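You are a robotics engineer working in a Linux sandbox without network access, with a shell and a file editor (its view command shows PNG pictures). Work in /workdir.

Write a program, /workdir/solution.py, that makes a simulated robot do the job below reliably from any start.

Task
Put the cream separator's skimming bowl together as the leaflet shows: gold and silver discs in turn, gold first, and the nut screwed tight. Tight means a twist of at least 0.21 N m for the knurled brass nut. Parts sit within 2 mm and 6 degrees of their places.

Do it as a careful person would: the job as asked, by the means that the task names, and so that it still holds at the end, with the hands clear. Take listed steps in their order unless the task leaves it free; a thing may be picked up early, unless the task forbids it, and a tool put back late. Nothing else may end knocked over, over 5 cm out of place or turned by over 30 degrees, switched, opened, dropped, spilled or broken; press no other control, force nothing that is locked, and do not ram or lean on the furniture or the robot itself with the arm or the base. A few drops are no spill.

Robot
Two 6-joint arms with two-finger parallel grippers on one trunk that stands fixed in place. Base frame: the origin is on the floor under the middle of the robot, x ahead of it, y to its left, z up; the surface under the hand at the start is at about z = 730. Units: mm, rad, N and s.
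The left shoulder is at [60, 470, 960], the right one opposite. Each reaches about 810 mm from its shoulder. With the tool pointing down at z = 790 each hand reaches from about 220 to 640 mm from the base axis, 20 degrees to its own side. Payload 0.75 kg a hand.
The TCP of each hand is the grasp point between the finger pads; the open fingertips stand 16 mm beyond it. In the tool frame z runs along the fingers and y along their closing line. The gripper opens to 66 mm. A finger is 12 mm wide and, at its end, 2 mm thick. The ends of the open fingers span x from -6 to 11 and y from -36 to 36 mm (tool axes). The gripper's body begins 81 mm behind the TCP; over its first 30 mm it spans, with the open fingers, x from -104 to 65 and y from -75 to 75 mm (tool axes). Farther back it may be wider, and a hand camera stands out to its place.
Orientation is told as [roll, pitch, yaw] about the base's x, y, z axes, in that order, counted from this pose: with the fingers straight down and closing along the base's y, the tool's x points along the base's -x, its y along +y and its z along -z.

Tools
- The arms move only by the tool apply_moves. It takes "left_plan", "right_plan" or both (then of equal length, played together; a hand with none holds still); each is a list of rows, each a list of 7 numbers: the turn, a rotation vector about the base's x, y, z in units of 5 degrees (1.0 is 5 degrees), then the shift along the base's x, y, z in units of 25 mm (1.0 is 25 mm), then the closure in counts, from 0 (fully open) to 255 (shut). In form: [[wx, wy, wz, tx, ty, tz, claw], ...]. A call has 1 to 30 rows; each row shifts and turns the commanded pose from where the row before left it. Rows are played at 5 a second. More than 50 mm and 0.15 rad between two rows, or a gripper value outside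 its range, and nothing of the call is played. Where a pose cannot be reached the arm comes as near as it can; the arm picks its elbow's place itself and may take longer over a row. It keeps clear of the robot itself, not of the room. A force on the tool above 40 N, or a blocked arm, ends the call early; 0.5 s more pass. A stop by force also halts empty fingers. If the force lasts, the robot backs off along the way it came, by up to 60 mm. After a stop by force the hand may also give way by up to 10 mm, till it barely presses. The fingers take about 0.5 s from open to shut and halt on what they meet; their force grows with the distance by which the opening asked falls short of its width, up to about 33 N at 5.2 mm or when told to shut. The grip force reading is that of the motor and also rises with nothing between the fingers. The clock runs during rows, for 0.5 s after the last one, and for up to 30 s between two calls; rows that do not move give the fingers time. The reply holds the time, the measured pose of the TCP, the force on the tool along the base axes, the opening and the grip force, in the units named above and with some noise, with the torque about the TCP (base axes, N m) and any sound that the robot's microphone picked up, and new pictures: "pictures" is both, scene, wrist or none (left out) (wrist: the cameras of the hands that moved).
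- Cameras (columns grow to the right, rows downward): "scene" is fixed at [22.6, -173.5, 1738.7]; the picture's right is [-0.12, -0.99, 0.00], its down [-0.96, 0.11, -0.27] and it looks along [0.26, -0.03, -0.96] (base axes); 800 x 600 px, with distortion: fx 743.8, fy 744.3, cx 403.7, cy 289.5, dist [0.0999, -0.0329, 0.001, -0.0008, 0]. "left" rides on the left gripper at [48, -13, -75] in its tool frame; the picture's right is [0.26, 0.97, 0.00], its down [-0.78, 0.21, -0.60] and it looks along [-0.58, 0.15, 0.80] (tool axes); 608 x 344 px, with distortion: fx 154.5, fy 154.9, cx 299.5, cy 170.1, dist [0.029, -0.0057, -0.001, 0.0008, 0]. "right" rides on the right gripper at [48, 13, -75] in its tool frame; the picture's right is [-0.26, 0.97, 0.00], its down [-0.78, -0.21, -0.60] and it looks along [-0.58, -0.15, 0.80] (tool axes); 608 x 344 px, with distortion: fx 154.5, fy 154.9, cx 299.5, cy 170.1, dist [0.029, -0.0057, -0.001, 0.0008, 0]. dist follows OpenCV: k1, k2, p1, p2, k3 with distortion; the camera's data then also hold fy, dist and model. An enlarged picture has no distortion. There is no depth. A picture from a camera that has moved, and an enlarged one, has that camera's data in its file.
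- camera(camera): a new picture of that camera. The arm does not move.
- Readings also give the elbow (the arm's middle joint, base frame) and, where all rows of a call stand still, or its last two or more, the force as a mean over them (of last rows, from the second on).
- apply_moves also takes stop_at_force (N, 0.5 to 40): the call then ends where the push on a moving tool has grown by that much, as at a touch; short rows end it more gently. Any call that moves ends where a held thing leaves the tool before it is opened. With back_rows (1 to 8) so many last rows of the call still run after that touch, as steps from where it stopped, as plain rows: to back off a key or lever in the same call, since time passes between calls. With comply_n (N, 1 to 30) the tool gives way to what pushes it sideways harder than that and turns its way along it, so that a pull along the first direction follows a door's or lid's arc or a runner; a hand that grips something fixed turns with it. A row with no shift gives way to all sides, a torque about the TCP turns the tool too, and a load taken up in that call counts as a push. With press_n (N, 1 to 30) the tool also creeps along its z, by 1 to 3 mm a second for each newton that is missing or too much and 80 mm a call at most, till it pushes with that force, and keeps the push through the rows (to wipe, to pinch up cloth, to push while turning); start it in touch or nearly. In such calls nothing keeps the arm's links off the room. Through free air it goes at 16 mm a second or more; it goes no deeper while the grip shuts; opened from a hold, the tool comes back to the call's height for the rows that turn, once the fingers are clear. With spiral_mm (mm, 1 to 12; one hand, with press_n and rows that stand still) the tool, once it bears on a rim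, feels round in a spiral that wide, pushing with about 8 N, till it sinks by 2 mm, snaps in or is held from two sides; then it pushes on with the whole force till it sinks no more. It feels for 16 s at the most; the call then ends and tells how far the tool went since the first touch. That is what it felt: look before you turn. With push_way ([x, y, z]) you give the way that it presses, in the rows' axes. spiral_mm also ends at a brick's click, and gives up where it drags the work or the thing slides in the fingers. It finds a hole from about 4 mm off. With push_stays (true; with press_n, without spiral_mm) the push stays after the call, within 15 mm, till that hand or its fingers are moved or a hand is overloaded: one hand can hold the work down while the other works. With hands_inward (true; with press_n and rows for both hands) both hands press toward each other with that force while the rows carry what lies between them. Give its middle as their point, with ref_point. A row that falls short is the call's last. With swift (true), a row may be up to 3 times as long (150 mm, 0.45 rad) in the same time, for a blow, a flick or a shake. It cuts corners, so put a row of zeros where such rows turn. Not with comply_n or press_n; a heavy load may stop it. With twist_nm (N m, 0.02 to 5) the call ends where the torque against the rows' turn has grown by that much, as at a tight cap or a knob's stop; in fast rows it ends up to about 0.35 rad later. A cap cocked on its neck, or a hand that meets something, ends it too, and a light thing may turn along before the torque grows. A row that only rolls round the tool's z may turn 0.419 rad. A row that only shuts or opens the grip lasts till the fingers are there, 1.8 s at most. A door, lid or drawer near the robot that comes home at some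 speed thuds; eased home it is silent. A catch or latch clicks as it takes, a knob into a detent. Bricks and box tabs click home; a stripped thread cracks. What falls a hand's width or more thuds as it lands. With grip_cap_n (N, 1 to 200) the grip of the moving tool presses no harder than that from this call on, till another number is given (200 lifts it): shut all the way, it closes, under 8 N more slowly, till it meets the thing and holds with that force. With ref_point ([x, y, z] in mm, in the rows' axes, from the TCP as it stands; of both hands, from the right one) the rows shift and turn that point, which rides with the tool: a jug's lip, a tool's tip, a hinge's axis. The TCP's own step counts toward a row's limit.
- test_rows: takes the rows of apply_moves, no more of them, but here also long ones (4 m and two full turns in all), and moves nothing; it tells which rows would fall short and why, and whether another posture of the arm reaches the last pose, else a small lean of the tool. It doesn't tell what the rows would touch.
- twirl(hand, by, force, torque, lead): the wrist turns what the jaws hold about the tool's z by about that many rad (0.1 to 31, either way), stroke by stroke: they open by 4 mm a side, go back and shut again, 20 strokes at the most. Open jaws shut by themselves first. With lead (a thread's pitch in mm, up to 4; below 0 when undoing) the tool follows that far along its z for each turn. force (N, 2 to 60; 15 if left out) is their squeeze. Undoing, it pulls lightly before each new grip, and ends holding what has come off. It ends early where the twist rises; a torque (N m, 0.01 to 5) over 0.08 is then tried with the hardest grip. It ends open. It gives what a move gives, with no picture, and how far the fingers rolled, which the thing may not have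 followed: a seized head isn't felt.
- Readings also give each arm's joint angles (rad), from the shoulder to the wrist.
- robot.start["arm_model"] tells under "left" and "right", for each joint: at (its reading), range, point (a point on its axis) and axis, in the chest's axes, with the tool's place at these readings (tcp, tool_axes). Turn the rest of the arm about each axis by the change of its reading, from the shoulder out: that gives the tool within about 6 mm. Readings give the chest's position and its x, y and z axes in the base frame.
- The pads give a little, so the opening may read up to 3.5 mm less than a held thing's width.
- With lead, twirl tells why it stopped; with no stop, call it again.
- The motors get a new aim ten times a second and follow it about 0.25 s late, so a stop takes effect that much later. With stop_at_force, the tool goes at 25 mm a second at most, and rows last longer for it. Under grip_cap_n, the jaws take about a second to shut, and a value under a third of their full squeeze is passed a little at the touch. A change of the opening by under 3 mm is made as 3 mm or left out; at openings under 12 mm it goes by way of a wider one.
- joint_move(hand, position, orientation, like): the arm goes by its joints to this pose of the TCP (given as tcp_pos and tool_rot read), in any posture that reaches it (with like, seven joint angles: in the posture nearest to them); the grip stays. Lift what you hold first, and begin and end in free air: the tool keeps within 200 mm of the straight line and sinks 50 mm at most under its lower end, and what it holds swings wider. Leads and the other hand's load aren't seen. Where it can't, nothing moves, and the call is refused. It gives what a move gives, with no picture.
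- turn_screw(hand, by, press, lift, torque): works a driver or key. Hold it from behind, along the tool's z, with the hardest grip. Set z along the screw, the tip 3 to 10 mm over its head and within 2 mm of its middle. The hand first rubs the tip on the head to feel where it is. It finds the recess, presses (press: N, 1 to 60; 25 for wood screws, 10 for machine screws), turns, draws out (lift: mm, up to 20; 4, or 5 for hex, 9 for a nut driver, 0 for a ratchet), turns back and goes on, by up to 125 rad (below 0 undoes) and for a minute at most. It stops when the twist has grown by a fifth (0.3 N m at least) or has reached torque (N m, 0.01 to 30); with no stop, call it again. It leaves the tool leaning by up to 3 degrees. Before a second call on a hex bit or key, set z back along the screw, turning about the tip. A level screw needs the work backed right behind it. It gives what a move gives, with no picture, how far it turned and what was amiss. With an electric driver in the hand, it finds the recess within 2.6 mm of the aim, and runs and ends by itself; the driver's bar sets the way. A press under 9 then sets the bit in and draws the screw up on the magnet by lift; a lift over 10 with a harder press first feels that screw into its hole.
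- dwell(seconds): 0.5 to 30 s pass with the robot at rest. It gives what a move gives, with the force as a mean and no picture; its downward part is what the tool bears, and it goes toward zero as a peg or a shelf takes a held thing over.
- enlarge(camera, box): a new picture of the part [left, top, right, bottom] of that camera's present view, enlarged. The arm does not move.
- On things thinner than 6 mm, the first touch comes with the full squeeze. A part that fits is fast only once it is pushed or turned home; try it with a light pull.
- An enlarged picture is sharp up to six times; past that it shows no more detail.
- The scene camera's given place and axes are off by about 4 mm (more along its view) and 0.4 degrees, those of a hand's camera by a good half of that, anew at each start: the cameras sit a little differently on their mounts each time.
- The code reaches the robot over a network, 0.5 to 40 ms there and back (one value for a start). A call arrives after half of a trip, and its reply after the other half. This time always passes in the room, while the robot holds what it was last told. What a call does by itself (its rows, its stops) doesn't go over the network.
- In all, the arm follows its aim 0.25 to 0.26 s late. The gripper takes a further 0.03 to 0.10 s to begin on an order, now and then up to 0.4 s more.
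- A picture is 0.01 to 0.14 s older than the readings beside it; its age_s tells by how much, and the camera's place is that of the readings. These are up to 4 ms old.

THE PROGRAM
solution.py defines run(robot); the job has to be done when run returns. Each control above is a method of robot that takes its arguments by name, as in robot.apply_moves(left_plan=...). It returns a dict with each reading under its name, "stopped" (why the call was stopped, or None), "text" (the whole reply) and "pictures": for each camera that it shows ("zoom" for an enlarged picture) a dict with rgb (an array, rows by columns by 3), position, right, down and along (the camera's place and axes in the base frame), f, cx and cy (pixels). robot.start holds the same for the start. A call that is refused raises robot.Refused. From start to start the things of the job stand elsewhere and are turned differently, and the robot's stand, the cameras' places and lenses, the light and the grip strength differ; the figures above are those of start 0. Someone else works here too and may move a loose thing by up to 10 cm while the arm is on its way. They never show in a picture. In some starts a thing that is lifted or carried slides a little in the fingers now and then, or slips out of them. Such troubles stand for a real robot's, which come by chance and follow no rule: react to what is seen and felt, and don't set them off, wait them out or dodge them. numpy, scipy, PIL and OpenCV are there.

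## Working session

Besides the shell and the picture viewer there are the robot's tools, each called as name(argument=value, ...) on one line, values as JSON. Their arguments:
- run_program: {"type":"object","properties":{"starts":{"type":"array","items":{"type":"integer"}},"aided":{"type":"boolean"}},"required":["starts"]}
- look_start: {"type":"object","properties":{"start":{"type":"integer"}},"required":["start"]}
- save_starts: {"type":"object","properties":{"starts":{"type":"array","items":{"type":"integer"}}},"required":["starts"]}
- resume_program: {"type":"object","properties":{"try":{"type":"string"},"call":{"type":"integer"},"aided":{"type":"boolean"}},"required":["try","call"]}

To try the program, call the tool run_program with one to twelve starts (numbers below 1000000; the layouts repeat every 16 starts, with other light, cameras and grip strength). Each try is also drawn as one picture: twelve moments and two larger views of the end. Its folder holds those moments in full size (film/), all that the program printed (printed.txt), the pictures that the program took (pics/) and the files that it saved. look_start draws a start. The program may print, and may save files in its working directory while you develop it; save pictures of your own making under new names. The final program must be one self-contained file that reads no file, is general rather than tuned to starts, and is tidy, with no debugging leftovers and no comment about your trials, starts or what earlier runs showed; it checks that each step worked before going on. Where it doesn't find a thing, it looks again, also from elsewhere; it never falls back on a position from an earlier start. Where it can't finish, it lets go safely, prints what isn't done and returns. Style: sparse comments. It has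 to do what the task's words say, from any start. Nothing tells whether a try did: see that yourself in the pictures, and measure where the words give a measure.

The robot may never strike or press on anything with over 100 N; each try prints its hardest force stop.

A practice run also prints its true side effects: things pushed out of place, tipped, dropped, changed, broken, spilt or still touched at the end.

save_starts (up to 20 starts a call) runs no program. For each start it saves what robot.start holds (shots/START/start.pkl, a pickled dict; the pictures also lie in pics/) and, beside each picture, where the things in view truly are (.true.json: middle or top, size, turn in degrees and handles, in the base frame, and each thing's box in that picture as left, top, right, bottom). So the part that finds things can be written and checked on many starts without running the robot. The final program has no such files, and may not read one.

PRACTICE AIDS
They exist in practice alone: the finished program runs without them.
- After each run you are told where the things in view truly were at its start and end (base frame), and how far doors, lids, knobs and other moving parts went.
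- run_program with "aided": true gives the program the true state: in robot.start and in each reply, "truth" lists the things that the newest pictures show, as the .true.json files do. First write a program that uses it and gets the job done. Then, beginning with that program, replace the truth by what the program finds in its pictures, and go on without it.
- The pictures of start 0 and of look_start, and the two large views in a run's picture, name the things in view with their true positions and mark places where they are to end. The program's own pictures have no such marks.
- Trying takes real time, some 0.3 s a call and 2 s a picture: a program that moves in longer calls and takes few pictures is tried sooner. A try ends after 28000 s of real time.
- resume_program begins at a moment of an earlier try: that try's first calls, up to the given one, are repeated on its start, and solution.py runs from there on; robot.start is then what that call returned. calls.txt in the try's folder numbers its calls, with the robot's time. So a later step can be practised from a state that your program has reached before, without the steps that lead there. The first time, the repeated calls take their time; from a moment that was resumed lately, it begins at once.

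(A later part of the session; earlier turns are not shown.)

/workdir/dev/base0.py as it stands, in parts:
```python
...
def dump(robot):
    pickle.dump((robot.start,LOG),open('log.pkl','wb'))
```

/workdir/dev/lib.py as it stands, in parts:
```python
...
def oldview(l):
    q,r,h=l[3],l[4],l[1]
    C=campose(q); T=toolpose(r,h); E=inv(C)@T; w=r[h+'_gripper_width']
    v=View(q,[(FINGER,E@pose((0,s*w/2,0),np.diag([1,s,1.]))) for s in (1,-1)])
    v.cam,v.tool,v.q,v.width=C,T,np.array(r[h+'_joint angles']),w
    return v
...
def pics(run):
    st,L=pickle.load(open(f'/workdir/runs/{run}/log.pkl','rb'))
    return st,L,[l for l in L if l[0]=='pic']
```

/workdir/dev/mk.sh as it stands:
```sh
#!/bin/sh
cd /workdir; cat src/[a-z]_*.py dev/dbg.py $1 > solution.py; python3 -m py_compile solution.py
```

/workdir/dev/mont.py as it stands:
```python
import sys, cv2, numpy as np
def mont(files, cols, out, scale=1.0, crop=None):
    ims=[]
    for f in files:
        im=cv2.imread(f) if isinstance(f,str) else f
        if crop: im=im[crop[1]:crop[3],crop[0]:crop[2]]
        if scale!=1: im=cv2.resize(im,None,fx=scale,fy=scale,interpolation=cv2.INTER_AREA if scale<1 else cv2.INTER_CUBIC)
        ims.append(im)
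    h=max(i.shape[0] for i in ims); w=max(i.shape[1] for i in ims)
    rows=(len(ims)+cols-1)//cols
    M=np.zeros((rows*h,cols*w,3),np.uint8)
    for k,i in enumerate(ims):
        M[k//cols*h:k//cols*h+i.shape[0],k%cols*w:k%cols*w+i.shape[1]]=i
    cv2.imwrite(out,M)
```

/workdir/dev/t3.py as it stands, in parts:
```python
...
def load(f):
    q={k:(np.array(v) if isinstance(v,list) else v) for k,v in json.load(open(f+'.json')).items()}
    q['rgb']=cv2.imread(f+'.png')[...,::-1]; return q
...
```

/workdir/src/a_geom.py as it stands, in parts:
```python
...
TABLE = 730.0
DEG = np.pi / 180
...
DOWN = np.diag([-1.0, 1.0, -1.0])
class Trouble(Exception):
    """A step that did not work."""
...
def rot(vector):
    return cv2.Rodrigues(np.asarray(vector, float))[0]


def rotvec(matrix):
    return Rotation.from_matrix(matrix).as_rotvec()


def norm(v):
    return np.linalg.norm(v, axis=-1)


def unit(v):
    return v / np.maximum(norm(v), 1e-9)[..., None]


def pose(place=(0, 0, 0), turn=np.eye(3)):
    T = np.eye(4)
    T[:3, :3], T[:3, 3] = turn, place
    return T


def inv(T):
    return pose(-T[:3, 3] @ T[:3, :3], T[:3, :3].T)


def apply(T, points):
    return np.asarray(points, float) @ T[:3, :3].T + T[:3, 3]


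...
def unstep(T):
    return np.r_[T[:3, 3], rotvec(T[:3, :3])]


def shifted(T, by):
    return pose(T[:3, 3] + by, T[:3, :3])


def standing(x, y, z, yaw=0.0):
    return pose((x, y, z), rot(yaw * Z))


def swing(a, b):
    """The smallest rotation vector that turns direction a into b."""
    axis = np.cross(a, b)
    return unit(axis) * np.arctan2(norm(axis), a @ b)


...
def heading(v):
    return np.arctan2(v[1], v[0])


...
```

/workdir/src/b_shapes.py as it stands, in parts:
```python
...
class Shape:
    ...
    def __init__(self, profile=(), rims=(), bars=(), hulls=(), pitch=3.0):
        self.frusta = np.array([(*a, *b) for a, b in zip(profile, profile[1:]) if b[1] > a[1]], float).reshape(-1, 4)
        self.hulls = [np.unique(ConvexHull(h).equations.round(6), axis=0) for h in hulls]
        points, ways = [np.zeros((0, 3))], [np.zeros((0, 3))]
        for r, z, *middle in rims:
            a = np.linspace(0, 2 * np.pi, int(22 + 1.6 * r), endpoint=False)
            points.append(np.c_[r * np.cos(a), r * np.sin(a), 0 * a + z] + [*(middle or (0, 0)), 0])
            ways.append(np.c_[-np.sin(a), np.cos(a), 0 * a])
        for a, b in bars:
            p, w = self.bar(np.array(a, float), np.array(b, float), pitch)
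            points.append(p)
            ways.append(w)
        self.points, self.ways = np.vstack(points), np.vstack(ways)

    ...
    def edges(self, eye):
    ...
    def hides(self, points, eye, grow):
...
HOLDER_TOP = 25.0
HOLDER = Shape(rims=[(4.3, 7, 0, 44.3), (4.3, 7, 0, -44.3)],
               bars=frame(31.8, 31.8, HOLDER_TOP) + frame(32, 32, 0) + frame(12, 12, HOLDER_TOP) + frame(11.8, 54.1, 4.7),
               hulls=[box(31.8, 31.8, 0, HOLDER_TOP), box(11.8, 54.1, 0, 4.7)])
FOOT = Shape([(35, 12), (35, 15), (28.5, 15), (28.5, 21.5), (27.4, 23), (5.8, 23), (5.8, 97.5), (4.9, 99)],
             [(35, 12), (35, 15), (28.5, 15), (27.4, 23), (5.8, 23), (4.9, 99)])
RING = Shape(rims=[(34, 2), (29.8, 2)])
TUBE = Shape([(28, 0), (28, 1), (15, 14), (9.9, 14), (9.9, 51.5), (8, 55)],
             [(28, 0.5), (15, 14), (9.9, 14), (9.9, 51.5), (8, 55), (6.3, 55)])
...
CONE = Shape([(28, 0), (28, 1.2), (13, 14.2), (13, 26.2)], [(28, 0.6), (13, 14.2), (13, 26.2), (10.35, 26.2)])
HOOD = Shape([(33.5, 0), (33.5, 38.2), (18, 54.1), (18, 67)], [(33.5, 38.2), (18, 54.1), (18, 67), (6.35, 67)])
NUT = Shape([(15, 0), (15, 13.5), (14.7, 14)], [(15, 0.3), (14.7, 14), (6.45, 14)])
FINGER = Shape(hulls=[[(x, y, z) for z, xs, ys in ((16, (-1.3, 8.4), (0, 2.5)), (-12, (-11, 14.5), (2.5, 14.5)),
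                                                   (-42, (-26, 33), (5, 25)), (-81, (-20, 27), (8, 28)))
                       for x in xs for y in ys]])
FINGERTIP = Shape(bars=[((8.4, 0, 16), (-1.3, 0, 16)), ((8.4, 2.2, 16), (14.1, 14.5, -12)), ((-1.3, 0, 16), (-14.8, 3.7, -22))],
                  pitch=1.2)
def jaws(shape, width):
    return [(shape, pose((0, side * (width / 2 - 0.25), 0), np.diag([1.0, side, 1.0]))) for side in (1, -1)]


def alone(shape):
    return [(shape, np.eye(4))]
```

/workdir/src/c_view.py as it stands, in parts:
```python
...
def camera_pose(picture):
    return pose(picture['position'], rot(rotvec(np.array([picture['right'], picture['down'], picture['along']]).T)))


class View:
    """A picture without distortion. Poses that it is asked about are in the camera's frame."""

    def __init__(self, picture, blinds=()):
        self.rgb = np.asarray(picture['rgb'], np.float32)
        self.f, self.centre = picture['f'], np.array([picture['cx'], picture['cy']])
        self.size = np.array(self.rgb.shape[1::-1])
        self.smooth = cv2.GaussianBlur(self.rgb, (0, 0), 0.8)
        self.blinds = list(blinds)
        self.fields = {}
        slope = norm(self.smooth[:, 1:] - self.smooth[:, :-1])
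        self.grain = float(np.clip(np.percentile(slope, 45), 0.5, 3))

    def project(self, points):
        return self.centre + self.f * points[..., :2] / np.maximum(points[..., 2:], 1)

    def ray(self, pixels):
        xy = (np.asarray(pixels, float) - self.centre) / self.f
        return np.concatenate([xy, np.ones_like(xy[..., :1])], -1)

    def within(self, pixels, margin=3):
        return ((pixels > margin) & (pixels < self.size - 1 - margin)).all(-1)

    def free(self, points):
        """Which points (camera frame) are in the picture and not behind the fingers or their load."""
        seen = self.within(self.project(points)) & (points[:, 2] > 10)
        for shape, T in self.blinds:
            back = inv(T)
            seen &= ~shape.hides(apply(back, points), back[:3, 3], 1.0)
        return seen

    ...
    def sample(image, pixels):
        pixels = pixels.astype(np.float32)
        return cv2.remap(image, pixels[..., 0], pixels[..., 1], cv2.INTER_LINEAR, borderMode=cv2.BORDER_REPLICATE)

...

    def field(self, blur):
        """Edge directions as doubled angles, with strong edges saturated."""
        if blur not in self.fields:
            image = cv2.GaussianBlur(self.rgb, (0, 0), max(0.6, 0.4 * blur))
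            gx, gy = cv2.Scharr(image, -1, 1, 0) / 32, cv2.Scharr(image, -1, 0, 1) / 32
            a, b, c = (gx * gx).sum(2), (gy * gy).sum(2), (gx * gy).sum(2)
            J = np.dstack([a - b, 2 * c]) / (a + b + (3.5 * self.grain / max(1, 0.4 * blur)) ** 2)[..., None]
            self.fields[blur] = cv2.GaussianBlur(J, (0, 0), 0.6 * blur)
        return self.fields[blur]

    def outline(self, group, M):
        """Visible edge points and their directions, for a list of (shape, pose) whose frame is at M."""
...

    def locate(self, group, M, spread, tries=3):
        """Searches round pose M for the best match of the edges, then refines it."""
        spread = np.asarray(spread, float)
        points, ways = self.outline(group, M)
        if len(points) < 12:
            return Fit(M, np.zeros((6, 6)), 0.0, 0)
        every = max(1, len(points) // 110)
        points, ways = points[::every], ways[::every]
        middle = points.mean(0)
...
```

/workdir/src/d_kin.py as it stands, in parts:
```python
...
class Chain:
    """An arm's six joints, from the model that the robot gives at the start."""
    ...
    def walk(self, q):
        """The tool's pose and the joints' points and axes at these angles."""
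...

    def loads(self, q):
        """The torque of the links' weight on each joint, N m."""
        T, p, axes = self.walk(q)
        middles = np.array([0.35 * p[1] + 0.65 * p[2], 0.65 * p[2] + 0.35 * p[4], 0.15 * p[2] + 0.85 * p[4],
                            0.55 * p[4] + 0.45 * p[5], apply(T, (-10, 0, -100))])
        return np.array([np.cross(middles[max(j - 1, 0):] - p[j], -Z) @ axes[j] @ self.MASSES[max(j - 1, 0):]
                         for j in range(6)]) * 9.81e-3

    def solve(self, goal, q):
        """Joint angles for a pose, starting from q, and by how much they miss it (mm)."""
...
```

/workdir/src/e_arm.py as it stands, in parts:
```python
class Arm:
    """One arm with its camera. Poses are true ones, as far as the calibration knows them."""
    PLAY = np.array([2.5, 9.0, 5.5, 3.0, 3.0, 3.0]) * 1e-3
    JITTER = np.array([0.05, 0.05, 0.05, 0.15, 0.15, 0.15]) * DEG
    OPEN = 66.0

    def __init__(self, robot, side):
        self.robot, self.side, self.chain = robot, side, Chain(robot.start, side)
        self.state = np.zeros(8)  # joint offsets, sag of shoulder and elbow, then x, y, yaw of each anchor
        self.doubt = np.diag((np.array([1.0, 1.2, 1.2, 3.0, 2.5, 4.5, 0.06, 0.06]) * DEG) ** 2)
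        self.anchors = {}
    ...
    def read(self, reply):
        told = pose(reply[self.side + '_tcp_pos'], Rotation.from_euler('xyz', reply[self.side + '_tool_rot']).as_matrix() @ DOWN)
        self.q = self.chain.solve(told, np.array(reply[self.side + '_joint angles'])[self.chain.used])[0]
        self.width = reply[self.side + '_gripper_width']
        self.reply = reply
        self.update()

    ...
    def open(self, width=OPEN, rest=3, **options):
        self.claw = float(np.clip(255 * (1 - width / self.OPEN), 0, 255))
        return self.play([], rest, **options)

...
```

View /workdir/dev/m0.png

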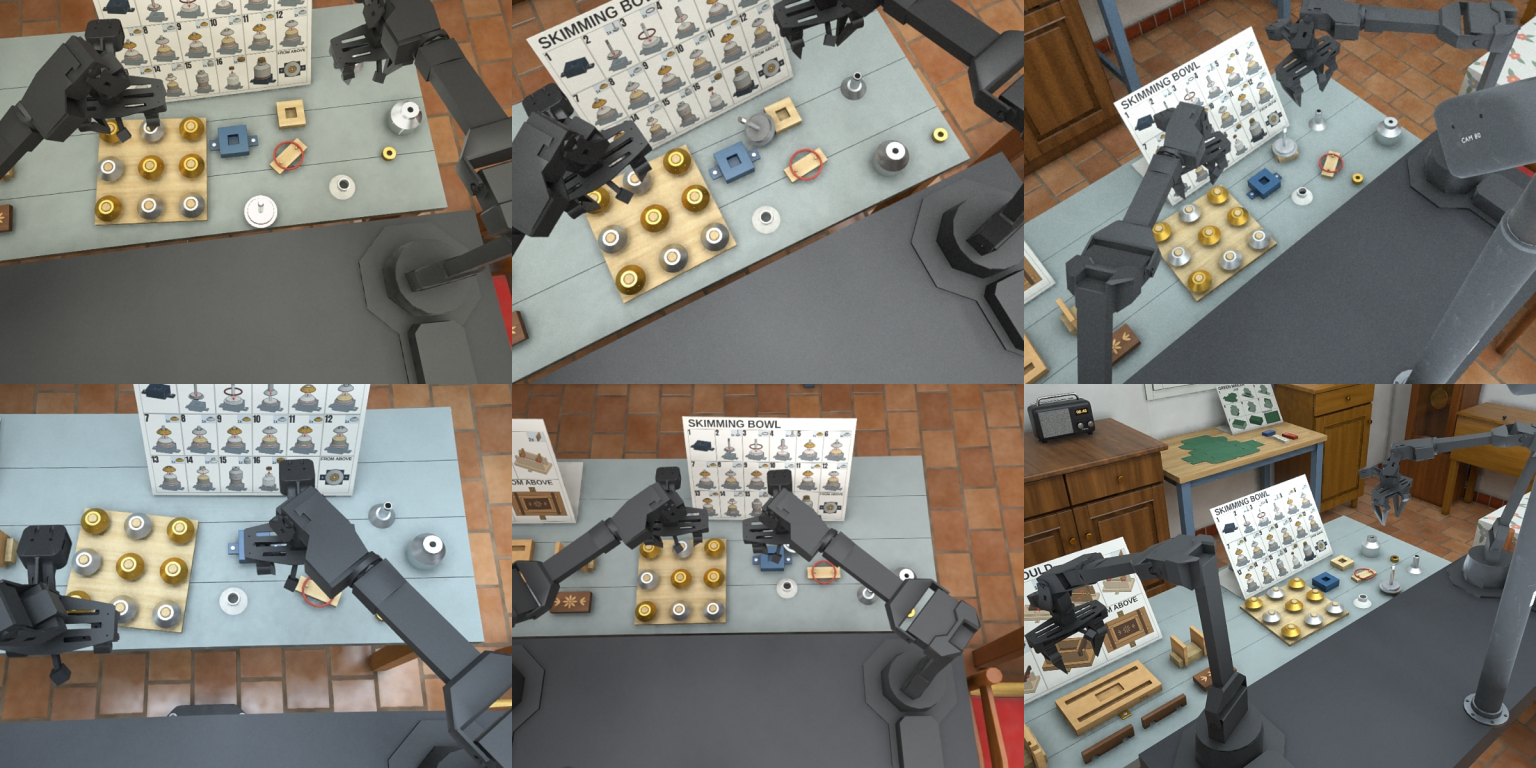

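```bash
cd /workdir
python3 - <<'E'
s=open('src/c_view.py').read()
s=s.replace('''    def locate(self, group, M, spread, tries=3):''','''    def scan(self, shape, poses, blur=2):
        """How well the shape's edges match at each of many poses."""
        grid = np.stack(np.meshgrid(*(np.arange(0, n, 8) for n in self.size)), -1)
        clear = self.free(300 * self.ray(np.clip(grid, 4, None)).reshape(-1, 2 + 1)).reshape(grid.shape[:2])
        clear = cv2.resize(clear.astype(np.float32), tuple(self.size), interpolation=cv2.INTER_NEAREST)
        field = np.pad(np.dstack([self.field(blur) * clear[..., None], clear])[1:-1, 1:-1], ((1, 1), (1, 1), (0, 0)))
        R, t = poses[:, :3, :3], poses[:, :3, 3]
        eyes = -np.einsum('nji,nj->ni', R, t)
        if shape.round:
            c, s = unit(eyes[:, :2]).T[:, :, None]
            R = np.stack([c * R[..., 0] + s * R[..., 1], c * R[..., 1] - s * R[..., 0], R[..., 2]], -1)
            eyes = -np.einsum('nji,nj->ni', R, t)
        keys = np.round(unit(eyes) * 9) @ [1, 32, 1024]
        keys[~self.within(self.project(t), -20) | (t[:, 2] < 40)] = np.nan
        scores = np.zeros(len(poses))
        for key in np.unique(keys[np.isfinite(keys)]):
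            k = np.flatnonzero(keys == key)
            eye = eyes[k].mean(0)
            points, ways = shape.edges(eye)
            seen = np.flatnonzero(~shape.hides(points, eye, -0.25))[::max(1, len(points) // 90)]
            for k in np.array_split(k, len(k) // 4000 + 1):
                P, V = points[seen] @ R[k].transpose(0, 2, 1) + t[k, None], ways[seen] @ R[k].transpose(0, 2, 1)
                a, b = unit(V[..., :2] * P[..., 2:] - P[..., :2] * V[..., 2:]).transpose(2, 0, 1)
                J = self.sample(field, self.project(P))
                scores[k] = (J[..., 0] * (b * b - a * a) - J[..., 1] * 2 * a * b).sum(1) / np.maximum(J[..., 2].sum(1), 0.8 * len(seen))
        return scores

    def locate(self, group, M, spread, tries=3):''')
s=s.replace("reshape(-1, 2 + 1)","reshape(-1, 3)")
open('src/c_view.py','w').write(s)
s=open('src/b_shapes.py').read()
s=s.replace('''        self.hulls = [np''','''        self.round = not bars
        self.hulls = [np''')
open('src/b_shapes.py','w').write(s)
s=open('src/e_arm.py').read()
s=s.replace("[2.5, 9.0, 5.5, 3.0, 3.0, 3.0]","[1.5, 9.0, 3.0, 0.5, 0.5, 0.5]")
open('src/e_arm.py','w').write(s)
E
python3 - <<'E'
import sys; sys.path.insert(0,'dev')
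from lib import *
for run in ('005_start0','005_start9'):
    st,L,P=pics(run)
    print(run,[(i,l[1][0],l[2],int(l[3]['f'])) for i,l in enumerate(P)])
E
```

```text
005_start0 [(0, 'r', 'first', 153), (1, 'r', 'holder_wide', 153), (2, 'r', 'holder_close', 572), (3, 'r', 'holder_wide', 153), (4, 'r', 'holder_close', 434), (5, 'r', 'holder_wide', 153), (6, 'r', 'holder_close', 424), (7, 'r', 'holder_wide', 153), (8, 'r', 'holder_close', 427), (9, 'r', 'holder_wide', 153), (10, 'r', 'holder_close', 424), (11, 'r', 'holder_wide', 153), (12, 'r', 'holder_close', 421), (13, 'r', 'holder_wide', 153), (14, 'r', 'holder_close', 424), (15, 'r', 'holder_wide', 153), (16, 'r', 'holder_close', 421), (17, 'r', 'holder_wide', 153), (18, 'r', 'holder_close', 394), (19, 'r', 'holder_wide', 153), (20, 'r', 'holder_close', 424), (21, 'r', 'holder_wide', 153), (22, 'r', 'holder_close', 433), (23, 'r', 'holder_wide', 153), (24, 'r', 'holder_close', 407), (25, 'r', 'holder_wide', 153), (26, 'r', 'holder_close', 452), (27, 'r', 'holder_wide', 153), (28, 'r', 'holder_close', 427), (29, 'r', 'holder_wide', 153), (30, 'r', 'holder_close', 359), (31, 'r', 'holder_wide', 153), (32, 'r', 'holder_close', 603), (33, 'r', 'holder_wide', 153), (34, 'r', 'holder_close', 536), (35, 'r', 'holder_wide', 153), (36, 'r', 'holder_close', 619), (37, 'r', 'holder_wide', 153), (38, 'r', 'holder_close', 577), (39, 'r', 'holder_wide', 153), (40, 'r', 'holder_close', 851), (41, 'r', 'holder_wide', 153), (42, 'r', 'holder_close', 682), (43, 'r', 'holder_wide', 153), (44, 'r', 'holder_close', 589), (45, 'r', 'bowl foot with spindle_wide', 153), (46, 'r', 'bowl foot with spindle_close', 554), (47, 'r', 'bowl foot with spindle_wide', 153), (48, 'r', 'bowl foot with spindle_close', 494), (49, 'r', 'red sealing ring_wide',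 153), (50, 'r', 'red sealing ring_close', 647), (51, 'r', 'red sealing ring_wide', 153), (52, 'r', 'red sealing ring_close', 379), (53, 'r', 'feed tube_wide', 153), (54, 'r', 'feed tube_close', 617), (55, 'r', 'feed tube_wide', 153), (56, 'r', 'feed tube_close', 434), (57, 'r', 'white top cone_wide', 153), (58, 'r', 'white top cone_close', 648), (59, 'r', 'white top cone_wide', 153), (60, 'r', 'white top cone_close', 411), (61, 'r', 'bowl hood_wide', 153), (62, 'r', 'bowl hood_close', 603), (63, 'r', 'bowl hood_wide', 153), (64, 'r', 'bowl hood_close', 453), (65, 'r', 'knurled brass nut_wide', 153), (66, 'r', 'knurled brass nut_close', 671), (67, 'r', 'knurled brass nut_wide', 153), (68, 'r', 'knurled brass nut_close', 393), (69, 'r', 'fingers', 319), (70, 'r', 'fingers_wide', 153), (71, 'r', 'fingers', 319), (72, 'r', 'fingers_wide', 153), (73, 'r', 'fingers', 319), (74, 'r', 'fingers_wide', 153), (75, 'r', 'fingers', 319), (76, 'r', 'fingers_wide', 153), (77, 'r', 'fingers', 319), (78, 'r', 'fingers_wide', 153), (79, 'l', 'board_wide', 153), (80, 'l', 'board_close', 272), (81, 'l', 'disc_wide', 153), (82, 'l', 'disc_close', 420), (83, 'l', 'disc_wide', 153), (84, 'l', 'disc_close', 407), (85, 'l', 'disc_wide', 153), (86, 'l', 'disc_close', 386), (87, 'l', 'disc_wide', 153), (88, 'l', 'disc_close', 389), (89, 'l', 'disc_wide', 153), (90, 'l', 'disc_close', 413), (91, 'l', 'disc_wide', 153), (92, 'l', 'disc_close', 396), (93, 'l', 'disc_wide', 153), (94, 'l', 'disc_close', 400), (95, 'l', 'disc_wide', 153), (96, 'l', 'disc_close', 419)]
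005_start9 [(0, 'r', 'first', 153), (1, 'r', 'holder_wide', 153), (2, 'r', 'holder_close', 566), (3, 'r', 'holder_wide', 153), (4, 'r', 'holder_close', 434), (5, 'r', 'holder_wide', 153), (6, 'r', 'holder_close', 434), (7, 'r', 'holder_wide', 153), (8, 'r', 'holder_close', 430), (9, 'r', 'holder_wide', 153), (10, 'r', 'holder_close', 430), (11, 'r', 'holder_wide', 153), (12, 'r', 'holder_close', 424), (13, 'r', 'holder_wide', 153), (14, 'r', 'holder_close', 421), (15, 'r', 'holder_wide', 153), (16, 'r', 'holder_close', 427), (17, 'r', 'holder_wide', 153), (18, 'r', 'holder_close', 394), (19, 'r', 'holder_wide', 153), (20, 'r', 'holder_close', 430), (21, 'r', 'holder_wide', 153), (22, 'r', 'holder_close', 440), (23, 'r', 'holder_wide', 153), (24, 'r', 'holder_close', 404), (25, 'r', 'holder_wide', 153), (26, 'r', 'holder_close', 456), (27, 'r', 'holder_wide', 153), (28, 'r', 'holder_close', 427), (29, 'r', 'holder_wide', 153), (30, 'r', 'holder_close', 363), (31, 'r', 'holder_wide', 153), (32, 'r', 'holder_close', 610), (33, 'r', 'holder_wide', 153), (34, 'r', 'holder_close', 541), (35, 'r', 'holder_wide', 153), (36, 'r', 'holder_close', 619), (37, 'r', 'holder_wide', 153), (38, 'r', 'holder_close', 576), (39, 'r', 'holder_wide', 153), (40, 'r', 'holder_close', 851), (41, 'r', 'holder_wide', 153), (42, 'r', 'holder_close', 701), (43, 'r', 'holder_wide', 153), (44, 'r', 'holder_close', 601), (45, 'r', 'bowl foot with spindle_wide', 153), (46, 'r', 'bowl foot with spindle_close', 537), (47, 'r', 'bowl foot with spindle_wide', 153), (48, 'r', 'bowl foot with spindle_close', 493), (49, 'r', 'red sealing ring_wide', 153), (50, 'r', 'red sealing ring_close', 654), (51, 'r', 'red sealing ring_wide', 153), (52, 'r', 'red sealing ring_close', 381), (53, 'r', 'feed tube_wide', 153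), (54, 'r', 'feed tube_close', 623), (55, 'r', 'feed tube_wide', 153), (56, 'r', 'feed tube_close', 441), (57, 'r', 'white top cone_wide', 153), (58, 'r', 'white top cone_close', 646), (59, 'r', 'white top cone_wide', 153), (60, 'r', 'white top cone_close', 410), (61, 'r', 'bowl hood_wide', 153), (62, 'r', 'bowl hood_close', 616), (63, 'r', 'bowl hood_wide', 153), (64, 'r', 'bowl hood_close', 460), (65, 'r', 'knurled brass nut_wide', 153), (66, 'r', 'knurled brass nut_close', 671), (67, 'r', 'knurled brass nut_wide', 153), (68, 'r', 'knurled brass nut_close', 398), (69, 'r', 'fingers', 319), (70, 'r', 'fingers_wide', 153), (71, 'r', 'fingers', 319), (72, 'r', 'fingers_wide', 153), (73, 'r', 'fingers', 319), (74, 'r', 'fingers_wide', 153), (75, 'r', 'fingers', 319), (76, 'r', 'fingers_wide', 153), (77, 'r', 'fingers', 319), (78, 'r', 'fingers_wide', 153), (79, 'l', 'board_wide', 153), (80, 'l', 'board_close', 272), (81, 'l', 'disc_wide', 153), (82, 'l', 'disc_close', 414), (83, 'l', 'disc_wide', 153), (84, 'l', 'disc_close', 401), (85, 'l', 'disc_wide', 153), (86, 'l', 'disc_close', 393), (87, 'l', 'disc_wide', 153), (88, 'l', 'disc_close', 384), (89, 'l', 'disc_wide', 153), (90, 'l', 'disc_close', 407), (91, 'l', 'disc_wide', 153), (92, 'l', 'disc_close', 402), (93, 'l', 'disc_wide', 153), (94, 'l', 'disc_close', 395), (95, 'l', 'disc_wide', 153), (96, 'l', 'disc_close', 419)]
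```

```bash
cd /workdir; python3 - <<'E'
import sys; sys.path.insert(0,'dev')
from lib import *
import json
np.set_printoptions(precision=0)
for k in range(16):
    st=pickle.load(open(f'shots/{k}/start.pkl','rb'))
    T={}
    for c in ('scene','left','right'):
        for t in json.load(open(f'shots/{k}/pics/000_{c}.true.json'))['things']: T[t['name']+str(t['centre'] if 'disc' in t['name'] else '')]=t
    D=np.array([t['centre'][:2] for n,t in T.items() if 'disc' in n])
    s=lambda n:[tuple(int(v) for v in t['centre'][:2]) for m,t in T.items() if n in m]
    print(k,np.array(st['left_tcp_pos']),np.array(st['right_tcp_pos']),round(st['right_tool_rot'][2],2),'rest',s('square'),'board',D.mean(0),len(D),*[s(n) for n in ('foot','sealing','tube','white','hood','nut')])
E
```

```text
0 [ 352.    6. 1010.] [ 418. -412.  969.] -0.0 rest [(455, -295)] board [363.  22.] 9 [(239, -201)] [(358, -277)] [(569, -455)] [(275, -384)] [(410, -541)] [(337, -497)]
1 [ 349.   51. 1022.] [ 425. -312. 1046.] 0.0 rest [] board [372. 100.] 9 [(462, -198)] [(321, -332)] [(481, -470)] [(295, -446)] [(381, -457)] [(345, -567)]
2 [343.  81. 998.] [ 464. -328. 1010.] 0.0 rest [] board [371.  59.] 9 [(278, -148)] [(340, -323)] [(345, -460)] [(249, -304)] [(464, -443)] [(244, -537)]
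3 [ 347.   57. 1015.] [ 439. -312. 1026.] 0.0 rest [] board [354.  83.] 9 [(404, -425)] [(362, -268)] [(558, -488)] [(320, -156)] [(244, -302)] [(469, -558)]
4 [ 350.   37. 1033.] [ 450. -351.  987.] 0.0 rest [(455, -295)] board [365.  27.] 9 [(449, -222)] [(337, -289)] [(449, -462)] [(272, -168)] [(271, -446)] [(274, -566)]
5 [ 287.   25. 1061.] [ 443. -325. 1030.] 0.0 rest [(505, -345)] board [428.  13.] 9 [(333, -201)] [(391, -375)] [(593, -541)] [(281, -335)] [(318, -516)] [(341, -600)]
6 [342.  82. 970.] [ 447. -303. 1021.] 0.0 rest [] board [346.  86.] 9 [(324, -176)] [(308, -314)] [(360, -506)] [(399, -406)] [(585, -493)] [(325, -423)]
7 [287.  12. 946.] [ 338. -246. 1076.] 0.0 rest [] board [347.  84.] 9 [(453, -421)] [(288, -257)] [(254, -97)] [(283, -387)] [(303, -504)] [(584, -417)]
8 [ 345.   73. 1012.] [ 366. -249.  983.] 0.0 rest [] board [368.  87.] 9 [(287, -113)] [(319, -308)] [(284, -525)] [(322, -429)] [(433, -435)] [(486, -543)]
9 [346.  63. 994.] [ 338. -246. 1058.] 0.0 rest [] board [371.  48.] 9 [(454, -280)] [(333, -341)] [(470, -427)] [(311, -210)] [(296, -534)] [(249, -357)]
10 [ 276.   83. 1061.] [ 385. -220.  992.] 0.0 rest [] board [465.  87.] 9 [(553, -266)] [(409, -286)] [(570, -428)] [(395, -116)] [(483, -502)] [(361, -410)]
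11 [ 280.   68. 1049.] [ 345. -234. 1065.] 0.0 rest [] board [365.  88.] 9 [(338, -148)] [(287, -273)] [(276, -435)] [(400, -410)] [(591, -523)] [(257, -529)]
12 [ 349.   47. 1014.] [ 304. -180. 1074.] 0.0 rest [] board [348.  83.] 9 [(455, -219)] [(364, -298)] [(303, -413)] [(324, -199)] [(334, -504)] [(253, -515)]
13 [287.  -6. 945.] [ 315. -330.  992.] 0.0 rest [] board [361.  25.] 9 [(331, -415)] [(332, -313)] [(461, -420)] [(322, -178)] [(467, -506)] [(250, -491)]
14 [287.   8. 945.] [ 410. -413. 1067.] 0.0 rest [] board [416.  25.] 9 [(493, -324)] [(384, -338)] [(526, -190)] [(296, -353)] [(325, -456)] [(527, -514)]
15 [395. 603. 936.] [ 315. -321.  996.] 0.0 rest [] board [418. -33.] 9 [(295, -344)] [(404, -343)] [(320, -509)] [(308, -222)] [(494, -484)] [(404, -507)]
```

```bash
cd /workdir; cat > src/e_arm.py <<'E'
class Arm:
    """One arm with its camera. Poses are true ones in the holder's frame, as far as the calibration knows them."""
    PLAY = np.array([1.5, 9.0, 3.0, 0.5, 0.5, 0.5]) * 1e-3
    JITTER = np.array([0.05, 0.05, 0.05, 0.15, 0.15, 0.15]) * DEG
    OPEN = 66.0

    def __init__(self, robot, side):
        self.robot, self.side, self.chain = robot, side, Chain(robot.start, side)
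        self.state = np.r_[np.zeros(10), TABLE, 0]  # joint offsets, sag of shoulder and elbow, the holder's x, y, z, yaw
        self.doubt = np.diag(np.r_[np.array([0.1, 1.2, 1.2, 3.0, 2.5, 4.5, 0.06, 0.06]) * DEG, 40, 40, 2, 0.2] ** 2)
        self.claw, self.load, self.held = 0.0, None, None
        self.read(robot.start)
        self.home, self.aim, self.slack = self.q.copy(), self.q.copy(), np.zeros(6)
        self.lens = robot.start['pictures'][side]
        self.eye = self.mount = inv(self.chain.walk(self.q)[0]) @ camera_pose(self.lens)

    def read(self, reply):
        turn = Rotation.from_euler('xyz', reply[self.side + '_tool_rot']).as_matrix() @ DOWN
        angles = np.array(reply[self.side + '_joint angles'])[self.chain.used]
        self.q = self.chain.solve(pose(reply[self.side + '_tcp_pos'], turn), angles)[0]
        self.width, self.reply = reply[self.side + '_gripper_width'], reply
        self.update()

    def error(self, q):
        return self.state[:6] + np.r_[0, self.state[6:8] * self.chain.loads(q)[1:3], 0, 0, 0]

    def update(self):
        self.base = inv(standing(*self.state[8:]))
        self.angles = self.q + self.error(self.q)
        self.tool = self.base @ self.chain.walk(self.angles)[0]
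        self.shoulder = apply(self.base, self.chain.shoulder)

    @property
    def camera(self):
        return self.tool @ self.eye

    def bearing(self, place):
        return heading(place - self.shoulder)

    def posture(self, goal):
        """Joint angles for a pose, or None unless it is comfortably within reach."""
        q, miss = self.chain.solve(inv(self.base) @ goal, self.home)
        spare = np.minimum(q - self.chain.range[:, 0], self.chain.range[:, 1] - q)
        return q if miss < 0.5 and spare.min() > 0.1 and self.chain.stretch(q) < 0.975 else None

    # ---- moving

    def play(self, aims, rest=1, **options):
        """Sends joint aims as rows. The joints follow them only beyond a dead band, which is tracked."""
        before, rows = self.chain.walk(self.aim)[0], []
        for aim in aims:
            T = self.chain.walk(aim)[0]
            rows.append([*(rotvec(T[:3, :3] @ before[:3, :3].T) / (5 * DEG)), *((T[:3, 3] - before[:3, 3]) / 25), self.claw])
            before = T
        rows += [[0, 0, 0, 0, 0, 0, self.claw]] * rest
        bias, stopped = self.aim - self.q - self.slack, None
        while rows and not stopped:
            plan = {self.side + '_plan': np.array(rows[:30], float).tolist()}
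            self.read(self.robot.apply_moves(**plan, **options))
            rows, stopped = rows[30:], self.reply['stopped']
        if stopped or 'press_n' in options:
            self.aim, self.slack = self.q + bias, np.zeros(6)
        elif len(aims):
            self.aim = aims[-1]
            self.slack = np.clip(self.aim - self.q - bias, -self.PLAY, self.PLAY)
        return stopped

    def glide(self, *goals, pace=30.0, rest=1, **options):
        """Straight lines through these tool poses, at pace mm a row."""
        bias, slack = self.aim - self.q - self.slack, self.slack
        start, angles, q, aims = inv(self.base) @ self.tool, self.angles, self.q, []
        for goal in goals:
            goal = inv(self.base) @ goal
            shift, turn = goal[:3, 3] - start[:3, 3], rotvec(goal[:3, :3] @ start[:3, :3].T)
            count = int(max(norm(shift) / pace, norm(turn) / 0.11)) + 1
            for k in np.arange(1, count + 1) / count:
                angles, miss = self.chain.solve(pose(start[:3, 3] + k * shift, rot(k * turn) @ start[:3, :3]), angles)
                if miss > 3:
                    raise Trouble('a pose is out of reach of the %s arm' % self.side)
                before, q = q, angles - self.error(angles)
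                slack = np.where(np.abs(q - before) > 6e-4, np.sign(q - before) * self.PLAY, slack)
                aims.append(q + bias + slack)
            start = goal
        return self.play(aims, rest, **options)

    def travel(self, goal, height):
        """Up to this height if below it, across by the wrist's own way round, and down to the goal."""
        up, over = (shifted(T, max(0, height - T[2, 3]) * Z) for T in (self.tool, goal))
        end = self.chain.solve(inv(self.base) @ over, self.home)[0]
        halfway = self.base @ self.chain.walk((self.angles + end) / 2)[0]
        halfway[2, 3] = (up[2, 3] + over[2, 3]) / 2
        return self.glide(up, up, halfway, over, over, goal, rest=2)

    def settle(self, goal, point=(0, 0, 10), within=0.8, tries=7):
        """Nudges a point of the tool until it is in line with the goal."""
        for _ in range(tries):
            miss = apply(goal, point) - apply(self.tool, point)
            if norm(miss[:2]) < within and abs(miss[2]) < 1.5 * within:
                return True
            self.glide(goal, pace=10, rest=1)
        return False

    def open(self, width=OPEN, **options):
        self.claw = float(np.clip(255 * (1 - width / self.OPEN), 0, 255))
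        return self.play([], 2, **options)

    # ---- seeing

    def view(self, points=None, margin=8.0):
        """An enlarged picture that takes in these points of the room, or else the whole view."""
        size = np.array(self.lens['rgb'].shape[1::-1])
        low, high = np.zeros(2), size
        if points is not None:
            P = apply(inv(self.camera), points)
            depth = np.maximum(P[:, 2:], 25)
            pixels = [self.lens['cx'], self.lens['cy']] + self.lens['f'] * P[:, :2] / depth
            pad = self.lens['f'] * margin / depth
            low = np.clip((pixels - pad).min(0), 0, size - 40)
            high = np.clip((pixels + pad).max(0), low + 40, size)
        picture = self.robot.enlarge(camera=self.side, box=[int(v) for v in (*low, *high)])['pictures']['zoom']
        self.q = self.chain.solve(camera_pose(picture) @ inv(self.mount), self.q)[0]
        self.update()
        return View(picture, self.camera, [(shape, inv(self.eye) @ T) for shape, T in jaws(FINGER, self.width)])

    def view_of(self, group, W, margin=8.0):
        return self.view(np.vstack([apply(W @ T, shape.points) for shape, T in group]), margin)

    def find(self, group, W, spread, tries=3, view=None, behind=()):
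        """Fits a group that should be near W, and that may be partly hidden by the load or other things."""
        view = view or self.view_of(group, W, 4 + 2 * max(spread[:3]))
        blinds = view.blinds
        hiding = list(behind) + ([(self.load.shape, self.tool @ self.held)] if self.load else [])
        view.blinds = blinds + [(shape, inv(self.camera) @ T) for shape, T in hiding]
        fit = view.locate(group, inv(self.camera) @ W, spread, tries)
        view.blinds = blinds
        fit.W, fit.view = self.camera @ fit.M, view
        return fit

    def aim_camera(self):
        """Finds the camera's place on the hand from the open fingers."""
        group = jaws(FINGERTIP, self.width)
        view = self.view_of(group, self.tool, 10)
        view.blinds = []
        fit = view.locate(group, inv(self.eye), [3, 3, 3, 0.004, 0.004, 0.004], tries=8)
        if fit.match > 0.7:
            self.eye = inv(fit.M)
        return fit.match > 0.7

    # ---- calibrating

    def adopt(self, W):
        """Makes the holder, seen at W, the origin."""
        T = inv(self.base) @ W
        self.state[[8, 9, 11]] = T[0, 3], T[1, 3], heading(T[:3, 0])
        self.update()

    def levers(self, W):
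        """How the seen pose of a thing at W moves with the state."""
        _, points, axes = self.chain.walk(self.angles)
        points, axes = apply(self.base, points), axes @ self.base[:3, :3].T
        H = np.zeros((6, 12))
        H[:, :6] = np.c_[np.cross(axes, W[:3, 3] - points), axes].T
        H[:, 6:8] = H[:, 1:3] * self.chain.loads(self.q)[1:3]
        H[:3, 8:11], H[:, 11] = -self.base[:3, :3], -np.r_[np.cross(Z, W[:3, 3]), Z]
        return H

    def spread(self, W=np.eye(4)):
        H = self.levers(W)
        return np.minimum(np.sqrt(np.diag(H @ self.doubt @ H.T)), [16, 16, 12, 0.06, 0.06, 0.1]) + [1.5, 1.5, 2, 0.015, 0.015, 0.015]

    def learn(self, fit, height=None):
        """Kalman update from a fit: of the holder, or of a thing that stands upright at a known height."""
        prior = self.state.copy()
        self.doubt[:6, :6] += np.diag(self.JITTER ** 2) * 0.05
        for _ in range(3):
            W = self.camera @ fit.M
            if height is None:
                error, floor = unstep(W), [0.2, 0.2, 0.5, 0.005, 0.005, 0.002]
            else:
                error, floor = np.r_[0, 0, W[2, 3] - height, swing(Z, W[:3, 2])], [1e3, 1e3, 0.7, 0.01, 0.01, 10]
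            H, turn = self.levers(W), np.kron(np.eye(2), W[:3, :3])
            noise = 4 * turn @ np.linalg.inv(fit.info + np.diag([1e-3] * 3 + [1] * 3)) @ turn.T
            noise += (H[:, :6] * self.JITTER ** 2) @ H[:, :6].T + np.diag(floor) ** 2
            surprise = H @ (self.state - prior) - error
            S = H @ self.doubt @ H.T
            noise *= max(1, surprise @ np.linalg.solve(S + noise, surprise) / 12) ** 2
            gain = self.doubt @ H.T @ np.linalg.inv(S + noise)
            self.state = prior + gain @ surprise
            self.update()
        self.doubt = self.doubt - gain @ (S + noise) @ gain.T
        fit.W = self.camera @ fit.M


def hand(place, yaw=0.0, tilt=0.0):
    """A tool pose. With yaw 0 the camera is on the robot's side; tilt swings the fingertips away from it."""
    return pose(place, rot(yaw * Z) @ rot(-tilt * Y) @ DOWN)


E
python3 - <<'E'
s=open('src/c_view.py').read()
s=s.replace("def __init__(self, picture, blinds=()):","def __init__(self, picture, camera, blinds=()):")
s=s.replace("        self.blinds = list(blinds)\n","        self.camera, self.blinds = camera, list(blinds)\n")
s=s.replace('''    def field(self, blur):''','''    def colours(self, points):
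        return self.sample(self.smooth, self.project(points))

    def field(self, blur):''')
open('src/c_view.py','w').write(s)
s=open('src/d_kin.py').read()
s=s.replace('''    def loads(self, q):''','''    def stretch(self, q):
        """How straight the elbow is; 1 is straight."""
        shoulder, elbow, _, wrist = self.walk(q)[1][1:5]
        return norm(wrist - shoulder) / (norm(elbow - shoulder) + norm(wrist - elbow))

    def loads(self, q):''')
open('src/d_kin.py','w').write(s)
s=open('dev/lib.py').read()
s=s.replace("v=View(q,[","v=View(q,C,[")
open('dev/lib.py','w').write(s)
E
python3 - <<'E'
import sys; sys.path.insert(0,'dev')
from lib import *
st=pickle.load(open('shots/4/start.pkl','rb'))
class R: start=st
a=Arm(R,'right'); print(a.chain.points,a.chain.range.T)
for z in (10,40,130,200):
  for tilt in (-20,-10,0,10,20,30,40):
    ok=[r for r in range(100,800,10) if a.posture(hand((60+r*np.cos(.3),-470+r*np.sin(.3),z),.3,tilt*DEG)) is not None]
    print(z,tilt,ok[0],ok[-1],end=' | ')
  print()
E
```

```text
[[  60.  -470.   912. ]
 [  60.  -470.   960. ]
 [ 170.7 -436.1 1243.1]
 [ 358.5 -378.7 1205.2]
 [ 452.4 -350.  1186.3]
 [ 451.1 -350.5 1081.6]] [[-3.05 -1.82  0.03 -3.05 -1.83 -3.05]
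 [ 3.05  1.22  3.11  3.05  2.2   3.05]]
10 -20 100 500 | 10 -10 100 540 | 10 0 100 580 | 10 10 140 610 | 10 20 170 640 | 10 30 190 660 | 10 40 210 680 | 
40 -20 100 510 | 40 -10 100 550 | 40 0 100 580 | 40 10 140 620 | 40 20 170 650 | 40 30 200 680 | 40 40 230 700 | 
130 -20 100 510 | 130 -10 100 540 | 130 0 100 580 | 130 10 100 610 | 130 20 120 650 | 130 30 170 680 | 130 40 220 710 | 
200 -20 100 500 | 200 -10 100 530 | 200 0 100 560 | 200 10 100 600 | 200 20 100 630 | 200 30 100 670 | 200 40 110 700 | 
```

```bash
cd /workdir; cat > src/f_bench.py <<'E'
# ---------------------------------------------------------------- the bench

class Part:
    """A loose part. Its point `grip` is held at the tool's point `pinch`."""

    def __init__(self, name, shape, grip, pinch, width, squeeze):
        self.name, self.shape, self.width, self.squeeze = name, shape, width, squeeze
        self.grip, self.pinch = np.array(grip, float), np.array(pinch, float)
        self.group, self.height = alone(shape), shape.points[:, 2].max()
        self.W, self.fitted = None, False


class Bench:
    """What stands where, in the frame of the holder, and the ways for the hands among it."""
    # Balls round the gripper in the tool frame: x, y, z, radius. The fingers' y counts from their opening.
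    BODY = np.array([(0, 60, -97, 26), (0, -60, -97, 26), (0, 25, -105, 36), (0, -25, -105, 36), (50, 13, -88, 30),
                     (50, -13, -88, 30), (-55, 0, -115, 36), (-92, 0, -115, 50), (0, 0, -160, 48), (0, 0, -220, 48)], float)
    FINGERS = np.array([(3.5, 1, 12, 4), (3, 4, 2, 8), (2, 8, -12, 11), (3, 14, -42, 20), (3, 18, -68, 20)], float)
    HIGH = 165.0

    def __init__(self, robot):
        self.right, self.left = Arm(robot, 'right'), Arm(robot, 'left')
        self.foot = Part('foot', FOOT, (0, 0, 70), (3, 0, 8), 11.6, 33)
        self.ring = Part('ring', RING, (0, 31.9, 2), (3.5, 0, 13.5), 4.2, 12)
        self.tube = Part('feed tube', TUBE, (0, 0, 36), (3, 0, 8), 19.8, 25)
        self.cone = Part('top cone', CONE, (0, 0, 20.5), (3, 0, 11.5), 26, 20)
        self.hood = Part('hood', HOOD, (0, 0, 60), (3, 0, 11.5), 36, 33)
        self.nut = Part('nut', NUT, (0, 0, 7), (0, 0, 12), 30, 25)
        self.loose = [self.foot, self.ring, self.tube, self.cone, self.hood, self.nut]
        self.discs, self.pegs = [], []

    def posts(self, skip):
        """Upright cylinders round what stands on the bench: x, y, top, radius."""
        posts = [(0, 0, HOLDER_TOP, 45), (50, -135, 20, 42)]
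        for part in self.loose + self.discs:
            if part.W is not None and part is not skip:
                for r0, z0, r1, z1 in part.shape.frusta:
                    for k in (0, 0.5):
                        radius = max(r0 + k * (r1 - r0), r0 + (k + 0.5) * (r1 - r0))
                        posts.append((*apply(part.W, (0, 0, z0 + (k + 0.5) * (z1 - z0))), radius))
        return np.array(posts)

    def room(self, tool, width=Arm.OPEN, skip=None):
        """The gap between the gripper and the nearest thing."""
        finger = self.FINGERS + [0, width / 2, 0, 0]
        balls = np.vstack([self.BODY, finger, finger * [1, -1, 1, 1]])
        x, y, z = apply(tool, balls[:, :3]).T
        leaflet = np.max([(115 + 0.55 * z - x) / 1.14, y - 215, -235 - y, z - 275], 0)
        posts = self.posts(skip)
        beside = np.hypot(x - posts[:, :1], y - posts[:, 1:2]) - posts[:, 3:]
        above = z - posts[:, 2:3]
        gaps = np.where((beside > 0) & (above > 0), np.hypot(beside, above), np.maximum(beside, above))
        gaps = np.minimum(gaps.min(0), leaflet) - balls[:, 3]
        return min(gaps.min(), (z - balls[:, 3])[:len(self.BODY)].min() - 10)

    def choose(self, arm, options, width=Arm.OPEN, skip=None):
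        """The cheapest of (cost, tool poses, ...) that is in reach, with a penalty for little room."""
        best, chosen = np.inf, None
        for option in sorted(options, key=lambda option: option[0]):
            cost, poses = option[:2]
            if cost >= best:
                break
            gap = min(self.room(T, width, skip) for T in poses)
            cost += 0.25 * max(0, 14 - gap) + 2 * max(0, 4 - gap)
            cost += 0.03 * max(0, 210 - min(norm((T[:3, 3] - arm.shoulder)[:2]) for T in poses))
            if cost < best and gap > -3 and all(arm.posture(T) is not None for T in poses):
                best, chosen = cost, option
        if chosen is None:
            raise Trouble('the %s hand finds no way there' % arm.side)
        return chosen

    def lookout(self, arm, place, distance, yaw=None, tilt=15 * DEG):
        """Goes to where the camera has a free view of the place, as near to this yaw and tilt as can be."""
        yaw, options = arm.bearing(place) if yaw is None else yaw, []
        for more_yaw, more_tilt in itertools.product(np.arange(-90, 91, 15) * DEG, np.arange(-30, 41, 10) * DEG):
            T = hand((0, 0, 0), yaw + more_yaw, tilt + more_tilt)
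            T[:3, 3] = place - T[:3, :3] @ (arm.eye[:3, 3] + distance * unit(np.array([-0.12, 0, 1])))
            T[2, 3] = max(T[2, 3], self.HIGH - 15)
            options.append((abs(more_yaw) + 1.5 * abs(more_tilt), [T]))
        arm.travel(self.choose(arm, options)[1][0], self.HIGH)

    def park(self, arm):
        bearing = 0.3 if arm is self.left else -0.1
        out = 300 * np.array([np.cos(bearing), -np.sin(bearing), 0])
        goal = hand((*(arm.shoulder + out)[:2], 250), -bearing)
        if norm(goal[:3, 3] - arm.tool[:3, 3]) > 20:
            arm.travel(goal, self.HIGH + 20)

    # ---- the holder

    def spot_holder(self, view):
        """The likeliest pose of the blue holder in this view."""
        cells = grid(np.arange(150, 720, 3.0), np.arange(-600, 400, 3.0), 0)
        top = [(x, y, HOLDER_TOP) for x in (-18, 18) for y in (-18, 18)]
        points = apply(inv(view.camera), cells[:, None] + top)
        seen = view.within(view.project(points)).all(1)
        cells, points = cells[seen][:32000], points[seen][:32000]
        colours = np.log(view.colours(points) + 8)
        blue = colours[..., 2] - colours[..., 0]
        cells = cells[np.sort(blue - np.median(blue), 1)[:, 1] > 0.15][:1500]
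        poses = np.array([standing(*cell, yaw) for cell in cells for yaw in np.arange(-30, 31, 5) * DEG]).reshape(-1, 4, 4)
        return poses[np.argmax(view.scan(HOLDER, inv(view.camera) @ poses))] if len(poses) else None

    def find_holder(self):
        arm, group = self.right, alone(HOLDER)
        for x, y in (380, -180), (330, -330), (330, -50), (430, -250):
            arm.travel(hand((x, y, 250)), 250)
            if arm.eye is arm.mount:
                arm.aim_camera()
            W = self.spot_holder(arm.view(grid([x - 80, x + 160], [y - 170, y + 170], 0), 0))
            fit = W is not None and arm.find(group, W, [5, 5, 12, 0.05, 0.05, 0.06], 10)
            if fit and fit.match > 0.5:
                arm.adopt(fit.W)
                arm.learn(fit)
                self.left.state[8:] = arm.state[8:]
                self.left.update()
                return
        raise Trouble('the holder was not found')

    def calibrate(self, arm, views):
        """Looks at the holder from several sides."""
        good = 0
        for distance, yaw, tilt in views:
            self.lookout(arm, 12 * Z, distance, arm.bearing(np.zeros(3)) + yaw * DEG, tilt * DEG)
            if arm.eye is arm.mount:
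                arm.aim_camera()
            fit = arm.find(alone(HOLDER), np.eye(4), arm.spread(), 8)
            if fit.match > 0.5:
                arm.learn(fit)
                good += 1
        if good < 2:
            raise Trouble('the %s camera cannot make out the holder' % arm.side)


def grid(xs, ys, z):
    return np.stack(np.meshgrid(xs, ys, [z]), -1).reshape(-1, 3).astype(float)


E
cat > dev/dbg.py <<'E'

# ================= DEV ONLY =================
import pickle, os, time, traceback
np.set_printoptions(precision=1,suppress=True,linewidth=200)
class D: log=open('log.txt','w'); n=0; views=[]; robot=None; calls=0; t=0; quiet=0; truth=None; keep=[]
def say(*a):
    print('%4d %4.0f'%(D.calls,D.t),*a,file=D.log,flush=True)
def fmt(W): return '%s lean %s yaw %.0f'%(W[:3,3],swing(Z,W[:3,2]*np.sign(W[2,2]))[:2]/DEG,heading(W[:3,0])/DEG)
def snap(view,group,M,text):
    im=np.ascontiguousarray(view.rgb[...,::-1].astype('u1'))
    if group:
        p,_=view.outline(group,M)
        for u in view.project(apply(M,p)): cv2.circle(im,tuple(np.int32(u*16)),11,(255,0,255),-1,cv2.LINE_AA,4)
    D.n+=1; cv2.putText(im,'%d c%d %s'%(D.n,D.calls,text),(4,14),0,0.5,(0,255,255),1,cv2.LINE_AA)
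    os.makedirs('v',exist_ok=True); cv2.imwrite('v/%04d.jpg'%D.n,im,[1,88]); return D.n
def nameof(group): return '+'.join(dict.fromkeys(k for s,_ in group for k,v in globals().items() if v is s))
_locate=View.locate
def locate(self,group,M,spread,tries=3):
    f=_locate(self,group,M,spread,tries)
    if not D.quiet:
        n=snap(self,group,f.M,'%s %.2f'%(nameof(group),f.match))
        say('  v%d'%n,nameof(group)[-14:],'m %.2f n %d'%(f.match,f.count),fmt(self.camera@f.M),'d',(self.camera@f.M)[:3,3]-(self.camera@M)[:3,3])
    return f
View.locate=locate
_view=Arm.view
def view(self,*a,**k):
    v=_view(self,*a,**k); v.call=D.calls
    D.views.append(dict(call=D.calls,side=self.side,f=v.f,centre=v.centre,camera=v.camera,eye=self.eye,width=self.width,q=self.q,held=self.held,state=self.state.copy(),tag=getattr(D,'tag','')))
    return v
Arm.view=view
class Spy:
    def __init__(s,r): s.r=r; s.start=r.start; s.Refused=r.Refused; D.robot=s; D.truth=r.start.get('truth'); D.t=r.start['t']; D.all={}; s.note(r.start)
    def note(s,out):
        for t in out.get('truth') or []:
            D.all[t['name']+(str([round(v/40) for v in t['centre'][:2]]) if 'disc' in t['name'] else '')]=t
        if out.get('truth'): D.truth=out['truth']
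    def __getattr__(s,n):
        def f(**k):
            out=getattr(s.r,n)(**k)
            if n!='test_rows': D.calls+=1
            D.t=out.get('t',D.t)
            if out.get('stopped'): say('  STOP',n,out['stopped'])
            extra=[l for l in out['text'].split('\n') if not l.startswith(('t:','left_','right_','chest','left joints','right joints'))]
            if n not in('enlarge','camera') and extra: say('  TEXT',n,extra)
            s.note(out)
            return out
        return f
def truth(name): return [t for k,t in D.all.items() if name in k]
def finish():
    pickle.dump((D.views,getattr(D,'all',None),D.keep),open('views.pkl','wb'))
E
cat > dev/x1.py <<'E'
def run(robot):
    robot=Spy(robot); b=Bench(robot); a=b.right
    try:
        b.park(b.left); b.find_holder()
        b.calibrate(a,[(210,-40,0),(210,40,20),(210,0,-15),(230,-20,35),(200,10,0)])
        say('state',a.state[:8]/DEG,a.state[8:11],a.state[11]/DEG,np.sqrt(np.diag(a.doubt))[:8]/DEG)
        D.tag='survey'
        for x,y in ((90,-70),(-90,-70),(-90,-310),(90,-310)):
            b.lookout(a,np.array([x,y,15.]),330,0.0); say(fmt(a.tool))
            a.view(grid([x-110,x+110],[y-150,y+150],15),0)
        D.tag=''
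        b.park(a); a=b.left
        b.calibrate(a,[(300,0,35),(300,-30,35),(300,30,35),(350,0,45)])
        say('state',a.state[:8]/DEG,a.state[8:11],a.state[11]/DEG,np.sqrt(np.diag(a.doubt))[:8]/DEG)
        D.tag='board'
        for x,y in ((-40,130),(-40,270)):
            b.lookout(a,np.array([x,y,25.]),330); say(fmt(a.tool))
            a.view(grid([x-110,x+110],[y-110,y+110],25),0)
    except Trouble as e: say('TROUBLE',e); print(e)
    finish()
E
sh dev/mk.sh dev/x1.py
```

```text
(no output)
```

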